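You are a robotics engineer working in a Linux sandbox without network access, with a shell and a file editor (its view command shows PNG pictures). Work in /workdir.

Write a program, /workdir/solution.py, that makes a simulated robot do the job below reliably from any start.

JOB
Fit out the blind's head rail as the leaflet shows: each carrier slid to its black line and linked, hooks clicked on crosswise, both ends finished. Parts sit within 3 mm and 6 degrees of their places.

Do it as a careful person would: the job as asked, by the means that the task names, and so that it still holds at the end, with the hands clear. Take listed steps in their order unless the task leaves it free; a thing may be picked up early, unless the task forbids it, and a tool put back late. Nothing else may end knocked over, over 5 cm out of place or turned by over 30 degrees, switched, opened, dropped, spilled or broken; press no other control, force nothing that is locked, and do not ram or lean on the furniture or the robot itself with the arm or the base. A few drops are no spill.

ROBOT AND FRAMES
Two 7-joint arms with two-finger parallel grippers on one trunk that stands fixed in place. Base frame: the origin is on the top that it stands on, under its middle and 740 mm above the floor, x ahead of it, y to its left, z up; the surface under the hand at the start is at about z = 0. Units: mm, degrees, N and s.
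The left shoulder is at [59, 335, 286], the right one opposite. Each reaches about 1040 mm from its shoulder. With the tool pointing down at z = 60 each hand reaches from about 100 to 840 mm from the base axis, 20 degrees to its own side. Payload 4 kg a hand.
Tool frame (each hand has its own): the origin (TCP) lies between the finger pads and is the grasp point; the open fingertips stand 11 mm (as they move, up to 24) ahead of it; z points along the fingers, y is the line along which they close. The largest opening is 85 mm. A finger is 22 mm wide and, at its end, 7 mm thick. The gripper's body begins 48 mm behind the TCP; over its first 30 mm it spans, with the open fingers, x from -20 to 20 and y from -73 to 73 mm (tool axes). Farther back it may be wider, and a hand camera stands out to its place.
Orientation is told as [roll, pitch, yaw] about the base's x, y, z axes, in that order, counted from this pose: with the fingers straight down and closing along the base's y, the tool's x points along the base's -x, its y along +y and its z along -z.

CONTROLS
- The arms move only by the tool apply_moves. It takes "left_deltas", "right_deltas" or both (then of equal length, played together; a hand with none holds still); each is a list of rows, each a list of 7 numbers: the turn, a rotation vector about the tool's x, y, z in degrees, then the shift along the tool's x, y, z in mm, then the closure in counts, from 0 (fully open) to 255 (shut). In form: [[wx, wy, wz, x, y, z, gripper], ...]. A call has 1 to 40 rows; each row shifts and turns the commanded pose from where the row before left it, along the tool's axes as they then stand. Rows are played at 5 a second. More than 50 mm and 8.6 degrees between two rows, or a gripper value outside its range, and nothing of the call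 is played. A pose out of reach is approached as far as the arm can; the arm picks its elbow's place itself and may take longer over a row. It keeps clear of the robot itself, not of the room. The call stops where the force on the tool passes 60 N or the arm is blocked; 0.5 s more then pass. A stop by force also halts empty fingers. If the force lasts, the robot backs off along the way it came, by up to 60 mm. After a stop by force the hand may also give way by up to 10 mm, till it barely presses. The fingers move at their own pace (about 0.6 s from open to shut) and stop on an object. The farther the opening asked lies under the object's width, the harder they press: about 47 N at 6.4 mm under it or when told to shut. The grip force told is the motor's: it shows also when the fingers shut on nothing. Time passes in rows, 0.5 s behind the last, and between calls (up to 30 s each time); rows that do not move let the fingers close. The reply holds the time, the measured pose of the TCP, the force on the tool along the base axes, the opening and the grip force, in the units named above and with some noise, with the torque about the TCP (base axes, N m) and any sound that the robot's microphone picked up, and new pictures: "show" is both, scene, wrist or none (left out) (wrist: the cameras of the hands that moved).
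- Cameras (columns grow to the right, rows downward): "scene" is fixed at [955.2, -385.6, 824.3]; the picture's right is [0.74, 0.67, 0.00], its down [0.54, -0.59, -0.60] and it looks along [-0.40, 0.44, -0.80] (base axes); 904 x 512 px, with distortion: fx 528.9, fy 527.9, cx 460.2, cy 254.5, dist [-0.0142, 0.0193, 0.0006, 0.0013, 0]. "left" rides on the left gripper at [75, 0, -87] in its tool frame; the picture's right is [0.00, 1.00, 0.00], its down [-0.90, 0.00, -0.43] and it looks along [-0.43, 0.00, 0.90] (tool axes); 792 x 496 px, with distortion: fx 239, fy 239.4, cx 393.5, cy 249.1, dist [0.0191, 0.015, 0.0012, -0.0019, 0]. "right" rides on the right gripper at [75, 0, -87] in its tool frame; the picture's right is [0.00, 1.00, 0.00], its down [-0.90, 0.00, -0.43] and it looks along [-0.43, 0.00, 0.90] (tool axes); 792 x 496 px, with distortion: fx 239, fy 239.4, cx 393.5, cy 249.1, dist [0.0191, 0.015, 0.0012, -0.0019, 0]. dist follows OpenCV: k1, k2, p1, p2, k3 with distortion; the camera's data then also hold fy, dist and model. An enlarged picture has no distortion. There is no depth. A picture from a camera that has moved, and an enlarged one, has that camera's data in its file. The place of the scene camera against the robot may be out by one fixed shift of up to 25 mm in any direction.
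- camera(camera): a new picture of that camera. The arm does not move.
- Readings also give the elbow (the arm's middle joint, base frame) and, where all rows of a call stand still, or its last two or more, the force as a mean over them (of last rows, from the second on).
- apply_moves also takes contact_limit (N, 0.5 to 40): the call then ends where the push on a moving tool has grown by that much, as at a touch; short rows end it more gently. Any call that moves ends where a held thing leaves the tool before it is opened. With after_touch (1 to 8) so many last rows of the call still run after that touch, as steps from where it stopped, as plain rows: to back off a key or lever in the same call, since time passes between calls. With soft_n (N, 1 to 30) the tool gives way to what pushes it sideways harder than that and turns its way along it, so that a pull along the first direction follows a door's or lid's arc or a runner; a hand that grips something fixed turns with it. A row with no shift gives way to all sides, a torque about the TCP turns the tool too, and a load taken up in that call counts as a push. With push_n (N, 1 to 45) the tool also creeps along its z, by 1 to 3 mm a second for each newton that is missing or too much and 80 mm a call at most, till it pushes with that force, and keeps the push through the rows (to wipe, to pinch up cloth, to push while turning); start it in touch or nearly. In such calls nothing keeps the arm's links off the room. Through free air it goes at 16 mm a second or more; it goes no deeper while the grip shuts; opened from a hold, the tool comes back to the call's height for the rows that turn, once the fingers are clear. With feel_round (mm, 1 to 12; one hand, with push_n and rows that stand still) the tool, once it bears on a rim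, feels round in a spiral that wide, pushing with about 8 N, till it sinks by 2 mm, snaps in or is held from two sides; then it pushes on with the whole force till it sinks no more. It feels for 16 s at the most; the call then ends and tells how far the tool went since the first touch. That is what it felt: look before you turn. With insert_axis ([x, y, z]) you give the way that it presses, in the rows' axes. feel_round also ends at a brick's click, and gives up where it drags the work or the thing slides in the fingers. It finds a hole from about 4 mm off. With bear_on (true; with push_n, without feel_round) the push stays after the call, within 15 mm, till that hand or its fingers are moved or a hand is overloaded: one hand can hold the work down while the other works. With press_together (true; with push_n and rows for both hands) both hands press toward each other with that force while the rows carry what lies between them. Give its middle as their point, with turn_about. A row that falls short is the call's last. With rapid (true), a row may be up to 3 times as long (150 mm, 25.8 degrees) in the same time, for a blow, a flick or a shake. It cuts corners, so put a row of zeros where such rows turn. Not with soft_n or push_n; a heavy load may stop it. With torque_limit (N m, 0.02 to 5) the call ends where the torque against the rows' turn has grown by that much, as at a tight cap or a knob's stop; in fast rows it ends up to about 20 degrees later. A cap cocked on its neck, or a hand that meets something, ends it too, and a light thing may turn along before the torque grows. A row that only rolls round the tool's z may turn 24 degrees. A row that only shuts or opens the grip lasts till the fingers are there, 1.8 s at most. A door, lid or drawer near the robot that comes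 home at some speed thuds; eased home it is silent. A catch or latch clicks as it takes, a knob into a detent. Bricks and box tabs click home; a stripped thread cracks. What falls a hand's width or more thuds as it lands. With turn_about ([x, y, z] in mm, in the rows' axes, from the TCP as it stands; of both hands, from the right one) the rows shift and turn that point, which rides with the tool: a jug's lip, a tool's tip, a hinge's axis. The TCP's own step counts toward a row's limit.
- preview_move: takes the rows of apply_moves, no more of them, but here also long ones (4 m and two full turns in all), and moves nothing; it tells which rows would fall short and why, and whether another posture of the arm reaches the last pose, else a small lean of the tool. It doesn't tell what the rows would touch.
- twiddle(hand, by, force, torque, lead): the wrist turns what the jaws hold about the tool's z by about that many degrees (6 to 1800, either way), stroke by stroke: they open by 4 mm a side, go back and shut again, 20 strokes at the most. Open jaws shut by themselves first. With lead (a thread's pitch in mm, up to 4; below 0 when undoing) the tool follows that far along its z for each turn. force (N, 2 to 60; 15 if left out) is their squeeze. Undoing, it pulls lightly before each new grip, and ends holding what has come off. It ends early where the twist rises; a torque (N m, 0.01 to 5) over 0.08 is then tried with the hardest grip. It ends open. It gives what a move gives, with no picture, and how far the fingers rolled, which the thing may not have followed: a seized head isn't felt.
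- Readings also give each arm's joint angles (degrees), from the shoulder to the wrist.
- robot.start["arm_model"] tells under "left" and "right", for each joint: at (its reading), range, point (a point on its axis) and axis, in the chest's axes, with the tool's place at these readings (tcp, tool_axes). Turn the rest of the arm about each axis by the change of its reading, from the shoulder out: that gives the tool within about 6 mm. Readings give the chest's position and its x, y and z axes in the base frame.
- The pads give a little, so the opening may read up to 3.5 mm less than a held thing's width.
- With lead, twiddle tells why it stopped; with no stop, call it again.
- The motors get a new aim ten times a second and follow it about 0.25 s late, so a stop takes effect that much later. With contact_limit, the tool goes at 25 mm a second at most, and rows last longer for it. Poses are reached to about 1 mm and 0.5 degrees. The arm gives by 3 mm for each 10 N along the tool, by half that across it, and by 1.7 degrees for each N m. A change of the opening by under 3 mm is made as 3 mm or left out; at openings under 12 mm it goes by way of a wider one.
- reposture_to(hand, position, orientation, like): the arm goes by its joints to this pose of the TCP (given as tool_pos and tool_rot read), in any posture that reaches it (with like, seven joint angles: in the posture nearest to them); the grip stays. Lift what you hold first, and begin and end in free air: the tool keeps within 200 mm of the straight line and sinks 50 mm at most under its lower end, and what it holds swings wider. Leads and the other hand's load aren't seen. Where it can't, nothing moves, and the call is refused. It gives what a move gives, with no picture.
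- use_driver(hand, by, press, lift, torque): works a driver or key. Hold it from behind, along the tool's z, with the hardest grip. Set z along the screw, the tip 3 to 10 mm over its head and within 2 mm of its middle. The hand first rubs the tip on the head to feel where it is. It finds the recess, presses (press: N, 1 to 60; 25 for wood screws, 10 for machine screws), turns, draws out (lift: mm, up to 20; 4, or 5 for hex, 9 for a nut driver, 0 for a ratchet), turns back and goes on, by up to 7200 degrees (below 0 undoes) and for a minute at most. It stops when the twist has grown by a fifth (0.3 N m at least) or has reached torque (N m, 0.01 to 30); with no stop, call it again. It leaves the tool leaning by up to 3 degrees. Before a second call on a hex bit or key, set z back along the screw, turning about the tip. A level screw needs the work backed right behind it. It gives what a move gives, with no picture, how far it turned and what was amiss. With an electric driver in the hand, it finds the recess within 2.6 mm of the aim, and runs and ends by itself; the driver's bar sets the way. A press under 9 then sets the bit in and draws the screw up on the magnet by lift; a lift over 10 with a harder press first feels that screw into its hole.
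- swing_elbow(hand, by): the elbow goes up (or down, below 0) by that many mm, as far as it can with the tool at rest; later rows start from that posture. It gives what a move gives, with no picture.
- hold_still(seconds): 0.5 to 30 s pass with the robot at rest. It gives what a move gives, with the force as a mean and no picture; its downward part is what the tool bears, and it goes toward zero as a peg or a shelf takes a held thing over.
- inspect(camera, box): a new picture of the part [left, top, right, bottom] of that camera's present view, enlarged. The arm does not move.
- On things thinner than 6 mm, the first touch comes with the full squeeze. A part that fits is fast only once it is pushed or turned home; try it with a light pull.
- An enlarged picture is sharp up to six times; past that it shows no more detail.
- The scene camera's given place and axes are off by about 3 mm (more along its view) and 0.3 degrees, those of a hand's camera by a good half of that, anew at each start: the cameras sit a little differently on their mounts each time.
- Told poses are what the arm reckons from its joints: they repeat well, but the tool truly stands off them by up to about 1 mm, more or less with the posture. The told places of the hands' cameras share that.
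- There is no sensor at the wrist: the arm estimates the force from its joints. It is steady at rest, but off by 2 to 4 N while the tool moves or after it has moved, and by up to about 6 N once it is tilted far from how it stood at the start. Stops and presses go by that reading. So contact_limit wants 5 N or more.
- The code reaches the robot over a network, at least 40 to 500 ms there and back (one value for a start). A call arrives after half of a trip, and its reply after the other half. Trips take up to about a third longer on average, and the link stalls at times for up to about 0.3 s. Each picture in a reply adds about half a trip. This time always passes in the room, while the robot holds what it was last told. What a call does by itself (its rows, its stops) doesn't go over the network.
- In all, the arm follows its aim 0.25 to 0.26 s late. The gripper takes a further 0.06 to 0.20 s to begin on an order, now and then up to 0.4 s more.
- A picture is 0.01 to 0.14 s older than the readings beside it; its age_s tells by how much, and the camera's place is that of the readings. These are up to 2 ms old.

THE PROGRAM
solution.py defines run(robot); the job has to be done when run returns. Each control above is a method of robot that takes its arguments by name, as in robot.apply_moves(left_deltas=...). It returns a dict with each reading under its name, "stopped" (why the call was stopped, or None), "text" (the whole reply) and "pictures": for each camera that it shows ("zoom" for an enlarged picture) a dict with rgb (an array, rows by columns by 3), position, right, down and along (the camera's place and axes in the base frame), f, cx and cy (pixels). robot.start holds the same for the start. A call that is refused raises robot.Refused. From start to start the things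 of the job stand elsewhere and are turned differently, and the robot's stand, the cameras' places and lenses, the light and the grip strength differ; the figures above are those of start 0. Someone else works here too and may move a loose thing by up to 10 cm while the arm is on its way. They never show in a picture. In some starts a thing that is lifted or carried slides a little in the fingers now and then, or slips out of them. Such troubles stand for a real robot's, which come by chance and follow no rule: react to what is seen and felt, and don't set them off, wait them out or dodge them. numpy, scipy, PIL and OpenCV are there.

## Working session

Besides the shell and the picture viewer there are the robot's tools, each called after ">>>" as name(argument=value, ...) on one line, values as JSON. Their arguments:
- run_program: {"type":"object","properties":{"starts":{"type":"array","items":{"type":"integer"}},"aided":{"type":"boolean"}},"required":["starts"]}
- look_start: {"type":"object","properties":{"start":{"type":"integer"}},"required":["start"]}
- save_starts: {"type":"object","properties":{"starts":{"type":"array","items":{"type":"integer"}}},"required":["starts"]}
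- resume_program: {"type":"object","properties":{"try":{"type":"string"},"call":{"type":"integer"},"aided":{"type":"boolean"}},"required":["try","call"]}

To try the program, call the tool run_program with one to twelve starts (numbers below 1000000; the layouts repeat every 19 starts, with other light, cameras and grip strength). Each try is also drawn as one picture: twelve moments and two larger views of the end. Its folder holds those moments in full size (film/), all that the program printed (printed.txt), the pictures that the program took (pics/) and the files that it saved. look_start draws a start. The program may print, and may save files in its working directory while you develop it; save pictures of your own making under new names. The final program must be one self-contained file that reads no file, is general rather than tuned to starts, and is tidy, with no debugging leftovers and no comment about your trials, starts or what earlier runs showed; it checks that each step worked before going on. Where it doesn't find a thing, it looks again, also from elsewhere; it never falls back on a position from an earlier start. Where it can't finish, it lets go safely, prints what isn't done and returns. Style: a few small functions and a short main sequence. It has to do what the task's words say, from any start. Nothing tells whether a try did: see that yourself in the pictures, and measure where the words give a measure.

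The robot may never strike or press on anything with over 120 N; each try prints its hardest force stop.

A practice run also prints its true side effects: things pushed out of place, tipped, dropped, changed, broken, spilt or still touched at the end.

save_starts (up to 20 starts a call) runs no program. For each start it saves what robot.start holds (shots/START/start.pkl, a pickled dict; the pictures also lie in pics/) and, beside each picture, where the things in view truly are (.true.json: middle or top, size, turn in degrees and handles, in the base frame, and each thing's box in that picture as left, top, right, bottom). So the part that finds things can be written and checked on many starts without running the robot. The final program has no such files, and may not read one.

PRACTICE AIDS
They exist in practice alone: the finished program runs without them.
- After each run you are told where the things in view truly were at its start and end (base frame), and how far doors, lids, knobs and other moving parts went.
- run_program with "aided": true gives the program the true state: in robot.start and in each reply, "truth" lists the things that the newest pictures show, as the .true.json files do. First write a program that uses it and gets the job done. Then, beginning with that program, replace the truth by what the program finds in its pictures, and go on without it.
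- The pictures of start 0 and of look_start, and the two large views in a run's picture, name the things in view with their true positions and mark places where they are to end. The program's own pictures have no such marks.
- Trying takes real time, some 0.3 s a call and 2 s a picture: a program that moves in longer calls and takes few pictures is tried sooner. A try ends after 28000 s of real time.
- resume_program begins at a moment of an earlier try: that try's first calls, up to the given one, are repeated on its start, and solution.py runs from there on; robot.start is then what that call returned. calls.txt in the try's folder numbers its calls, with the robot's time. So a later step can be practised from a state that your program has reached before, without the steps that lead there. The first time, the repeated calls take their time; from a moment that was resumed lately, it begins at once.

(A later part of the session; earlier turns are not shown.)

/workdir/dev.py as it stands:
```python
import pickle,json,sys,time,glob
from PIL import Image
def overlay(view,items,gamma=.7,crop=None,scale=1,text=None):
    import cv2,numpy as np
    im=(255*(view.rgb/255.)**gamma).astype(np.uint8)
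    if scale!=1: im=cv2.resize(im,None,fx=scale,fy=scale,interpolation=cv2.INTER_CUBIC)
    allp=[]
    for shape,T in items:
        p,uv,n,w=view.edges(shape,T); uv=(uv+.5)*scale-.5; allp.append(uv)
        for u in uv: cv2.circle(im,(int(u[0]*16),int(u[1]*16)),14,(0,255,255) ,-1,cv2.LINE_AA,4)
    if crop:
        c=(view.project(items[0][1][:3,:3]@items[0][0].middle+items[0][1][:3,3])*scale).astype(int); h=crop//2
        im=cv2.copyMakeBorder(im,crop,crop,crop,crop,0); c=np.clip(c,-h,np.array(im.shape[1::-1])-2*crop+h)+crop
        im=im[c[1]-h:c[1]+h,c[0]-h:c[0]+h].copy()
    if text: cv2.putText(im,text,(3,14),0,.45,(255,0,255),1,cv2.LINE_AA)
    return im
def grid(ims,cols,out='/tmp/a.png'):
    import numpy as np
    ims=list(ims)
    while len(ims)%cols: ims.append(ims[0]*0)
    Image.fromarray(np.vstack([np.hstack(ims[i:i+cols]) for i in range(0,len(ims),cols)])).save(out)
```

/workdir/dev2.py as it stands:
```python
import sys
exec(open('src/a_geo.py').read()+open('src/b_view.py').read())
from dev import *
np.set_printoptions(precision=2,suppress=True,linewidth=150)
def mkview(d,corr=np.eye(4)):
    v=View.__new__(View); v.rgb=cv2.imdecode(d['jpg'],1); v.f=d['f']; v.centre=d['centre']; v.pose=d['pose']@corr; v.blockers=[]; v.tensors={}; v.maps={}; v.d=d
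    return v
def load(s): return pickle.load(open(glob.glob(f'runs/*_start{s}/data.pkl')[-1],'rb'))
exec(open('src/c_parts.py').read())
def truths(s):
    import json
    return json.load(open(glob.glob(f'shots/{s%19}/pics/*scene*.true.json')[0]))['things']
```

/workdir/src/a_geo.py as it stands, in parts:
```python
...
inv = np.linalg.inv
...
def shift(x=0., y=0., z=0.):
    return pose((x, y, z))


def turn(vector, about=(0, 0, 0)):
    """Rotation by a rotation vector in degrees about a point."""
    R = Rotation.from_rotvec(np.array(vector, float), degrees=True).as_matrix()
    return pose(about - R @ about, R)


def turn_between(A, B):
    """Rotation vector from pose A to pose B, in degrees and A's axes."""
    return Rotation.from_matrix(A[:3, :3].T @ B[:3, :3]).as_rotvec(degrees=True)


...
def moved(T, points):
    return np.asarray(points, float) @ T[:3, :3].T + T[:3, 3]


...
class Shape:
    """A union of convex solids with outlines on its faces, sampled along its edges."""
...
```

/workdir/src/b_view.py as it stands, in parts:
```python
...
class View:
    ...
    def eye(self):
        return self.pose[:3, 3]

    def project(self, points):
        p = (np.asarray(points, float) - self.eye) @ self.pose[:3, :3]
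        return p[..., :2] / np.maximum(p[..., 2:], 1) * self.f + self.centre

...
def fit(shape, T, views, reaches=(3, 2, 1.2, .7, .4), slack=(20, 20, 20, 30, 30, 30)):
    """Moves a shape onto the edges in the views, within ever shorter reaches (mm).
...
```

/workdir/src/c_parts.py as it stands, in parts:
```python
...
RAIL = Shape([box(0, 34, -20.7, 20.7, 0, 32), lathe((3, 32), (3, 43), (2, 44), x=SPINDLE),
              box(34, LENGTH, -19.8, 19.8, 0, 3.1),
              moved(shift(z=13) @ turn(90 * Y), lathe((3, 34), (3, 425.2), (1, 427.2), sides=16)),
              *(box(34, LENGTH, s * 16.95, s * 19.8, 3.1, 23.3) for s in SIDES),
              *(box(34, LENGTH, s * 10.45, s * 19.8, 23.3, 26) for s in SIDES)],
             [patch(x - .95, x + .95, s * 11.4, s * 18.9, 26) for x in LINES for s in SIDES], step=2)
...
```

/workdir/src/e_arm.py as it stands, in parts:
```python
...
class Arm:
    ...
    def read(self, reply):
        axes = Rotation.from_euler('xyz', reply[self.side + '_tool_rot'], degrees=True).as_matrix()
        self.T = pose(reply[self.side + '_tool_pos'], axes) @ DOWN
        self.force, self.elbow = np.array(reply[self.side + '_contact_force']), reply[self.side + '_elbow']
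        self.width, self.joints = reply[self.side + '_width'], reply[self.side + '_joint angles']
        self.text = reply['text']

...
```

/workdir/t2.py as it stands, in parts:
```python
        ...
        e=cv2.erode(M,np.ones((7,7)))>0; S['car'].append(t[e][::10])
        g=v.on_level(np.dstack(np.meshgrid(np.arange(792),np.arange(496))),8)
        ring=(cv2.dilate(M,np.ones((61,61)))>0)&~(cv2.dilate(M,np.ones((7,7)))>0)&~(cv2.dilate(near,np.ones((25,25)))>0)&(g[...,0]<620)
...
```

View /tmp/a.png

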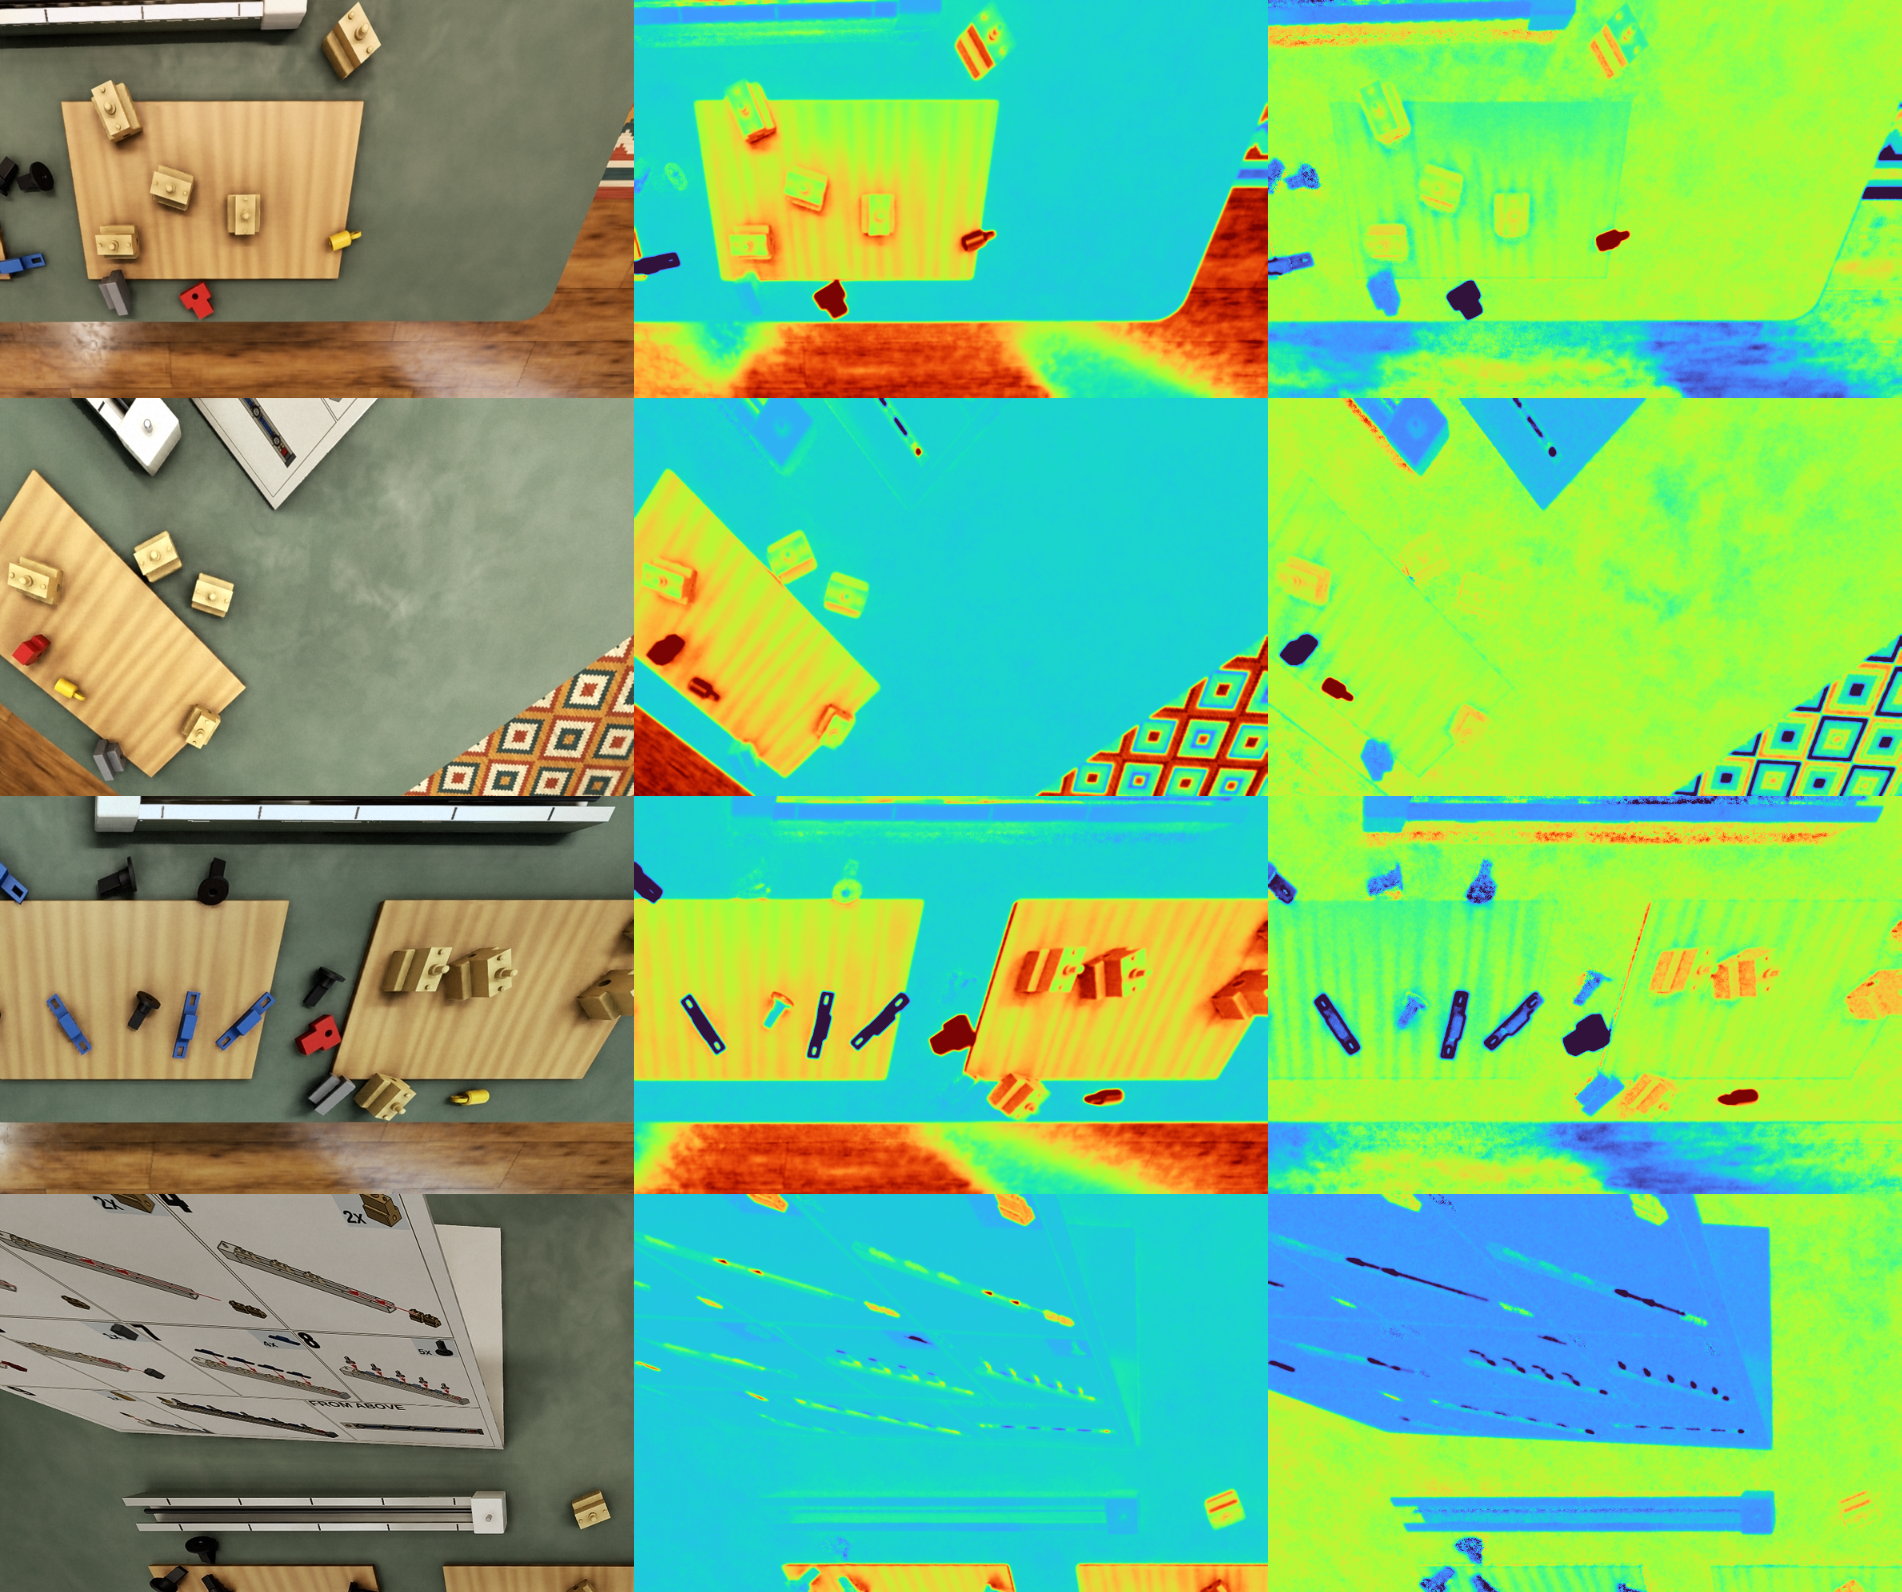

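```bash
cd /workdir && sed -i 's/np.arange(792),np.arange(496)/np.arange(t.shape[1]),np.arange(t.shape[0])/' t2.py && python t2.py
```

```text
[-0.14  1.   -0.04]
[-0.1  -0.1  -0.08 -0.07 -0.05]
[-0.12 -0.11 -0.1  -0.08 -0.04]
[-142.97 1000.    -35.37]
car  [[0.21, 0.38, 0.57, 0.84, 1.07], [-0.04, 0.0, 0.03, 0.06, 0.09], [-0.59, -0.15, 0.25, 0.49, 0.62]]
wood  [[0.37, 0.46, 0.54, 0.61, 0.8], [-0.05, -0.03, -0.02, -0.01, 0.02], [-0.4, 0.23, 0.33, 0.4, 0.48]]
hook  [[-0.05, 0.03, 0.06, 0.09, 0.38], [-0.19, -0.15, -0.14, -0.13, -0.11], [-2.16, -1.43, -1.17, -0.84, -0.26]]
plug  [[-0.07, -0.04, -0.03, 0.01, 0.1], [-0.14, -0.13, -0.13, -0.12, -0.09], [-0.99, -0.47, -0.16, 0.15, 0.23]]
link  [[-1.32, -1.16, -1.09, -1.03, -0.79], [-0.21, -0.17, -0.15, -0.14, -0.09], [-1.14, -0.18, -0.1, -0.06, 0.16]]
stop  [[1.1, 1.25, 1.35, 1.5, 2.1], [-1.02, -0.76, -0.71, -0.67, -0.59], [-2.14, -1.11, -0.79, -0.7, -0.57]]
table  [[-0.01, 0.01, 0.02, 0.04, 0.09], [-0.03, -0.01, -0.0, 0.0, 0.02], [-0.64, -0.17, -0.07, -0.01, 0.09]]
```

View /tmp/a.png

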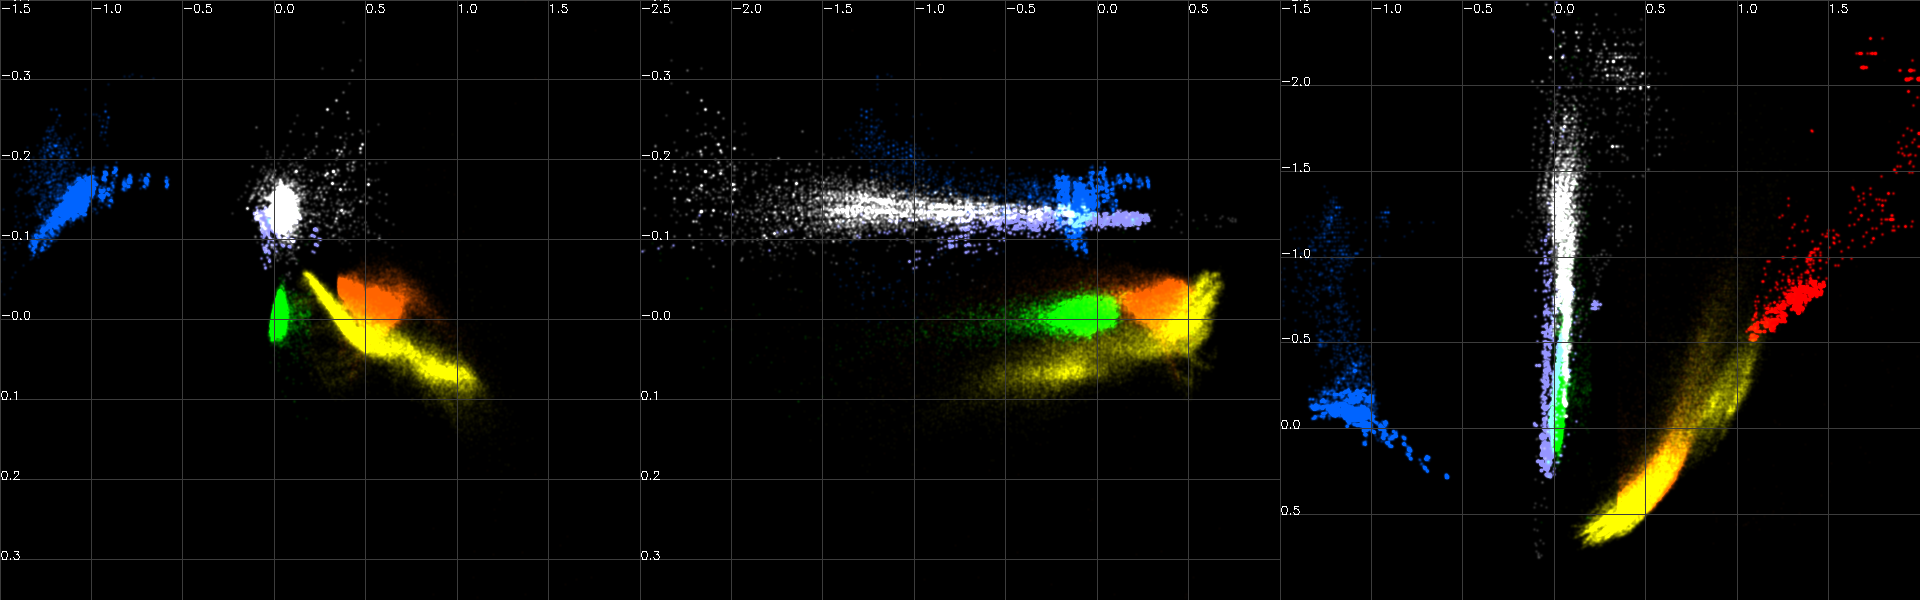

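```bash
cd /workdir && cat >> src/c_parts.py <<'EOF'
LEAFLET = Shape([[(x, y, z) for y in (-210, 210) for x, z in ((0, 0), (-148.5, 257), (-160, 0))]], step=4)
EOF
cat > src/d_scene.py <<'EOF'


# ---------------------------------------------------------------- finding things

CELL = 2.5
GRID = np.dstack(np.meshgrid(np.arange(50, 920, CELL), np.arange(-720, 720, CELL), indexing='ij'))


def colours(view):
    """Masks of the colours of the job, judged against the green of the table."""
    red, green, blue = np.log(cv2.GaussianBlur(view.rgb, (0, 0), 1.2) + np.float32(8)).transpose(2, 0, 1)
    tints, table = np.dstack([red - blue, green - (red + blue) / 2, green]), np.array([.15, .12, 4.8])
    for _ in range(4):
        table = np.median(np.vstack([table, tints[::5, ::5][(abs(tints[::5, ::5] - table) < [.2, .05, .7]).all(2)]]), 0)
    warm, leafy, bright = (tints - table).transpose(2, 0, 1)
    beige = leafy > np.interp(warm, (.2, .35, .5, .7, 1), (-.075, -.03, 0, .02, .04))
    plain = (leafy < -.065) & (leafy > -.35) & (warm > -.4) & (warm < np.where(bright < -1, .7, .2))
    masks = dict(table=(abs(warm) < .14) & (abs(leafy) < .06) & (bright > -1), wood=(warm > .25) & (leafy > -.1) & ~beige,
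                 plain=plain, white=plain & (bright > 0), grey=plain & (bright > -.7), black=plain & (bright < -.4),
                 blue=warm < -.45, red=(leafy < -.35) & (warm > .6), yellow=(leafy > .14) & (warm > .6),
                 beige=beige & (warm > .15) & (leafy < .14))
    return {name: cv2.morphologyEx(np.uint8(mask), cv2.MORPH_OPEN, np.ones((3, 3))) for name, mask in masks.items()}


def chart(views, masks, z):
    """A map at a height: the share of the views in which each cell lies in the view's mask."""
    found = seen = 0
    for view, mask in zip(views, masks):
        uv = np.float32(view.project(np.insert(GRID, 2, z, axis=2)))
        found = found + cv2.remap(np.float32(mask), uv, None, cv2.INTER_NEAREST)
        seen = seen + cv2.remap(np.ones(mask.shape, np.float32), uv, None, cv2.INTER_NEAREST)
    return found / np.maximum(seen, 1)


def patches(mask, least):
    """The places of the cells in each patch of a map that covers at least so many square mm, largest first."""
    _, labels, stats, _ = cv2.connectedComponentsWithStats(np.uint8(mask))
    areas = stats[1:, cv2.CC_STAT_AREA] * CELL ** 2
    return [np.float32(GRID[labels == i + 1]) for i in np.argsort(-areas) if areas[i] > least]


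def placings(image, fields):
    """Level poses, one for each heading and best first, whose weighted fields gather the most of a map."""
    x, y = np.meshgrid(*[np.arange(-240, 241, 2 * CELL)] * 2, indexing='ij')
    pattern = np.float32(sum(w * ((x0 <= x) & (x <= x1) & (y0 <= abs(y)) & (abs(y) <= y1)) for x0, x1, y0, y1, w in fields))
    image, results = cv2.blur(np.float32(image), (2, 2))[::2, ::2], []
    for heading in np.arange(0, 360, 1.5):
        turned = cv2.warpAffine(pattern, cv2.getRotationMatrix2D((48, 48), heading, 1), pattern.shape)
        sums = cv2.filter2D(image, -1, turned, borderType=cv2.BORDER_CONSTANT)
        results.append((sums.max(), shift(*GRID[::2, ::2].reshape(-1, 2)[sums.argmax()]) @ turn(heading * Z)))
    return [T for _, T in sorted(results, key=lambda r: -r[0])]
EOF
cat > t3.py <<'EOF'
from dev2 import *
exec(open('src/d_scene.py').read())
ims=[]
for s in map(int,sys.argv[1:]):
    t0=time.time()
    views=[mkview(x) for x in load(s)['survey']]; C=[colours(v) for v in views]
    ch=lambda n,z: chart(views,[c[n] for c in C],z)
    tab=ch('table',0); wood=ch('wood',8); plain=ch('plain',0); white=ch('white',26)
    im=np.dstack([wood+plain,tab+.6*wood+plain,plain]); t1=time.time()
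    L=placings(plain-tab,[(-30,0,0,210,1),(3,15,0,225,-2),(-30,0,213,240,-2)])[0]
    R=placings(white-ch('table',26),[(-215,215,10,20,1),(-215,-181,0,10,1),(-215,215,25,35,-.5),(-235,-218,0,20,-1),(218,235,10,20,-1)])
    R=R[0]@shift(-215); t2=time.time()
    r,sc=max((fit(RAIL,T,views,(8,5,3,2,1.2),slack=(20,20,.01,.01,.01,10)) for T in (R,R@turn(180*Z,(215,0,0)))),key=lambda x:x[1])
    l,sl=fit(LEAFLET,L,views,(8,5,3),slack=(20,20,.01,.01,.01,10))
    tr=truths(s)[0]; print(s,moved(r,[215,0,22])-tr['centre'],round(turn_between(turn(tr['yaw']*Z),r)[2],1),round(sc,2),'moved',(inv(R)@r)[:2,3],'leaf',L[:2,3],(inv(L)@l)[:2,3],turn_between(np.eye(4),l)[2].round(1),round(sl,2),np.array([t1-t0,t2-t1,time.time()-t2]))
    im=np.ascontiguousarray((np.clip(im,0,1)*200).astype(np.uint8))
    px=lambda p: ((p[:,:2]-GRID[0,0])/CELL)[:,::-1].astype(np.int32)
    cv2.polylines(im,[cv2.convexHull(px(moved(r,RAIL.corners))),cv2.convexHull(px(moved(l,LEAFLET.corners)))],True,(0,0,255),2)
    ims.append(im)
grid([cv2.resize(i,None,fx=.8,fy=.8) for i in ims],4)
EOF
python t3.py $(seq 57 75)
```

```text
57 [ 0.32  0.59 -0.02] 0.3 0.71 moved [ 2.35 -1.06] leaf [370. -35.] [-2.03  2.07] 4.1 0.9 [0.3  1.02 0.51]
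58 [-0.9  -1.52 -0.  ] 0.2 0.61 moved [-1.52  0.29] leaf [335.  -5.] [-0.7  -4.02] -12.2 0.89 [0.3  1.02 0.5 ]
59 [-1.08  0.5  -0.01] 0.5 0.7 moved [ 0.53 -0.84] leaf [350. -65.] [-0.99  1.17] 11.9 0.93 [0.29 1.03 0.53]
60 [ 1.47  0.69 -0.  ] 0.3 0.62 moved [ 0.69 -2.58] leaf [355.  85.] [0.06 2.71] -179.9 0.43 [0.31 1.06 0.39]
61 [-0.58 -0.86  0.  ] 0.2 0.74 moved [-1.84  0.53] leaf [350.  35.] [ 0.99 -2.26] 178.1 0.45 [0.31 1.08 0.41]
62 [-0.77 -0.52  0.  ] 0.1 0.79 moved [-0.52  0.54] leaf [355. -15.] [ 1.68 -0.52] -179.9 0.46 [0.3  1.08 0.4 ]
63 [-0.13  1.36  0.  ] 0.4 0.62 moved [ 2.37 -0.22] leaf [350. 125.] [ 1.97 -0.24] -179.6 0.43 [0.31 1.09 0.4 ]
64 [-0.54  0.8   0.01] 0.4 0.62 moved [-0.16  0.74] leaf [360. 140.] [ 0.62 -5.29] -45.6 0.94 [0.31 1.08 0.47]
65 [-0.42 -0.36 -0.01] -0.0 0.69 moved [-0.36  0.61] leaf [335.  45.] [ 0.48 -3.13] -6.2 0.95 [0.3  1.08 0.49]
66 [-0.18 -0.04  0.  ] -0.1 0.67 moved [ 3.04 -1.53] leaf [350. -85.] [ 1.45 -1.95] 178.9 0.48 [0.3  1.05 0.38]
67 [-0.46  0.19  0.  ] 0.3 0.67 moved [ 3.22 -1.67] leaf [350.  30.] [-0.67 -4.12] -4.6 0.94 [0.29 1.05 0.49]
68 [-1.75 -0.8  -0.02] 0.2 0.72 moved [ 4.8  -3.53] leaf [340. -50.] [-0.82  1.53] -2.5 0.92 [0.29 1.07 0.51]
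69 [-0.18 -2.91  0.  ] 0.1 0.7 moved [-1.86 -0.38] leaf [310.  10.] [-0.3  -3.79] -0.7 0.96 [0.3  1.07 0.37]
70 [ 0.  -1.2  0. ] 0.1 0.68 moved [-1.2  -0.25] leaf [355.  95.] [-0.03 -4.6 ] 3.2 0.87 [0.3  1.07 0.51]
71 [ 0.45 -0.09  0.  ] -0.4 0.55 moved [-1.09  3.09] leaf [335.  20.] [ 0.52 -4.59] -10.4 0.94 [0.3  1.07 0.51]
72 [-0.77  0.31  0.  ] 0.4 0.76 moved [-2.74  2.09] leaf [305.  30.] [-0.92 -0.84] 4.2 0.94 [0.3  1.08 0.37]
73 [-0.24 -0.74 -0.  ] -0.8 0.56 moved [-2.72  4.22] leaf [345.   0.] [-2.33  2.67] 6.0 0.92 [0.31 1.06 0.51]
74 [-0.45  0.15  0.  ] 0.1 0.74 moved [ 2.15 -2.  ] leaf [295. -75.] [-2.7   2.32] -1.3 0.94 [0.3  1.07 0.37]
75 [-0.05 -0.35  0.  ] -0.3 0.73 moved [-0.27  2.41] leaf [295.  55.] [-1.42  0.33] 0.9 0.97 [0.31 1.06 0.36]
```

View /tmp/a.png

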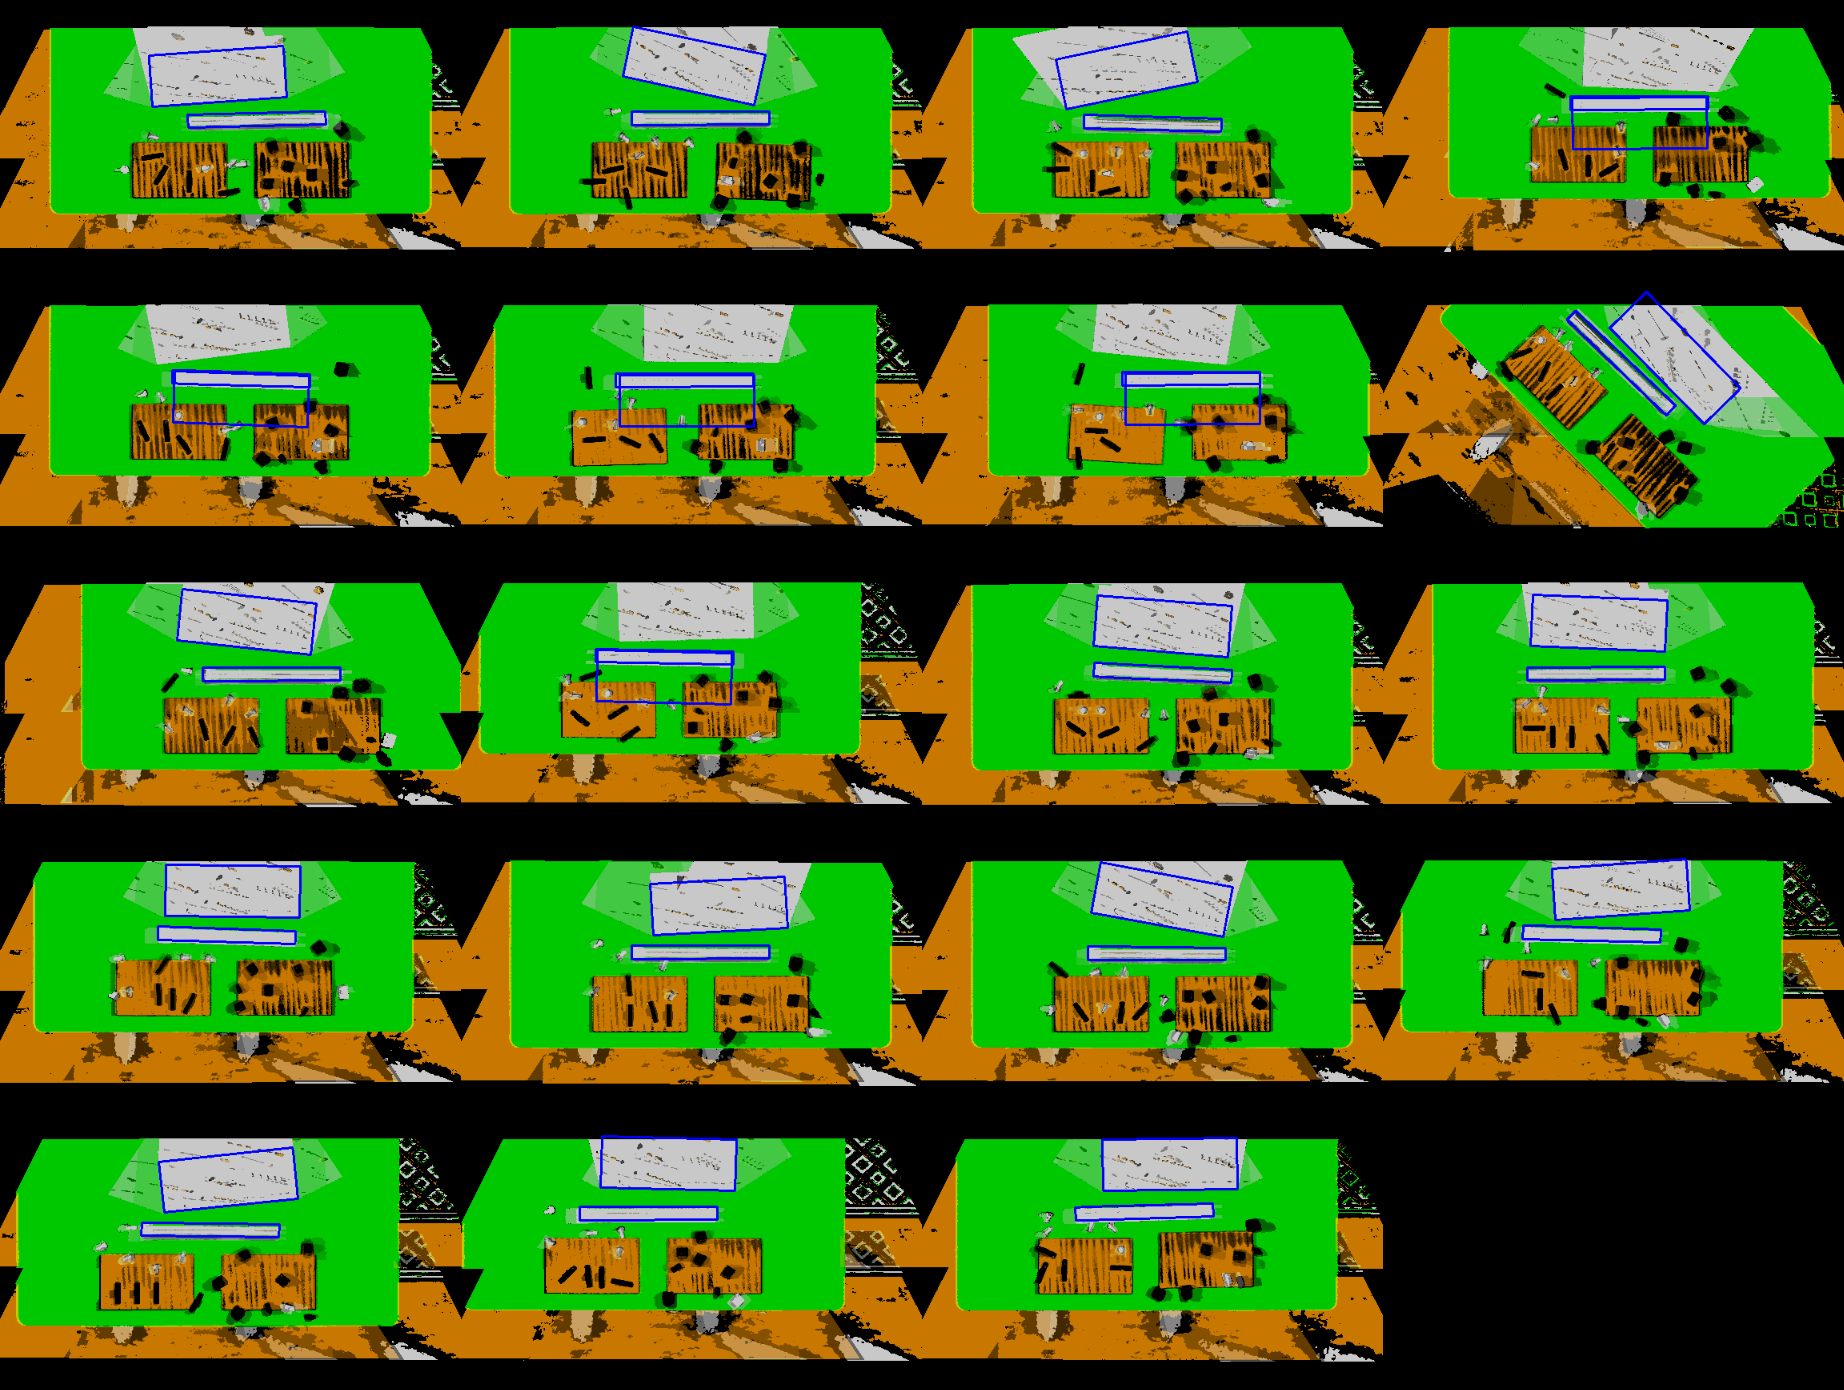

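```bash
cd /workdir && cat > t3.py <<'EOF'
from dev2 import *
exec(open('src/d_scene.py').read())
ims=[]
for s in map(int,sys.argv[1:]):
    views=[mkview(x) for x in load(s)['survey']]; C=[colours(v) for v in views]
    ch=lambda n,z: chart(views,[c[n] for c in C],z)
    b=ch('beige',30); bl=cv2.GaussianBlur(b,(0,0),3)
    im=(np.dstack([b,bl,bl>.6])*255).astype(np.uint8)
    ims.append(im[100:300,100:520])
grid(ims,4)
EOF
python t3.py $(seq 57 75)
```

```text
(no output)
```

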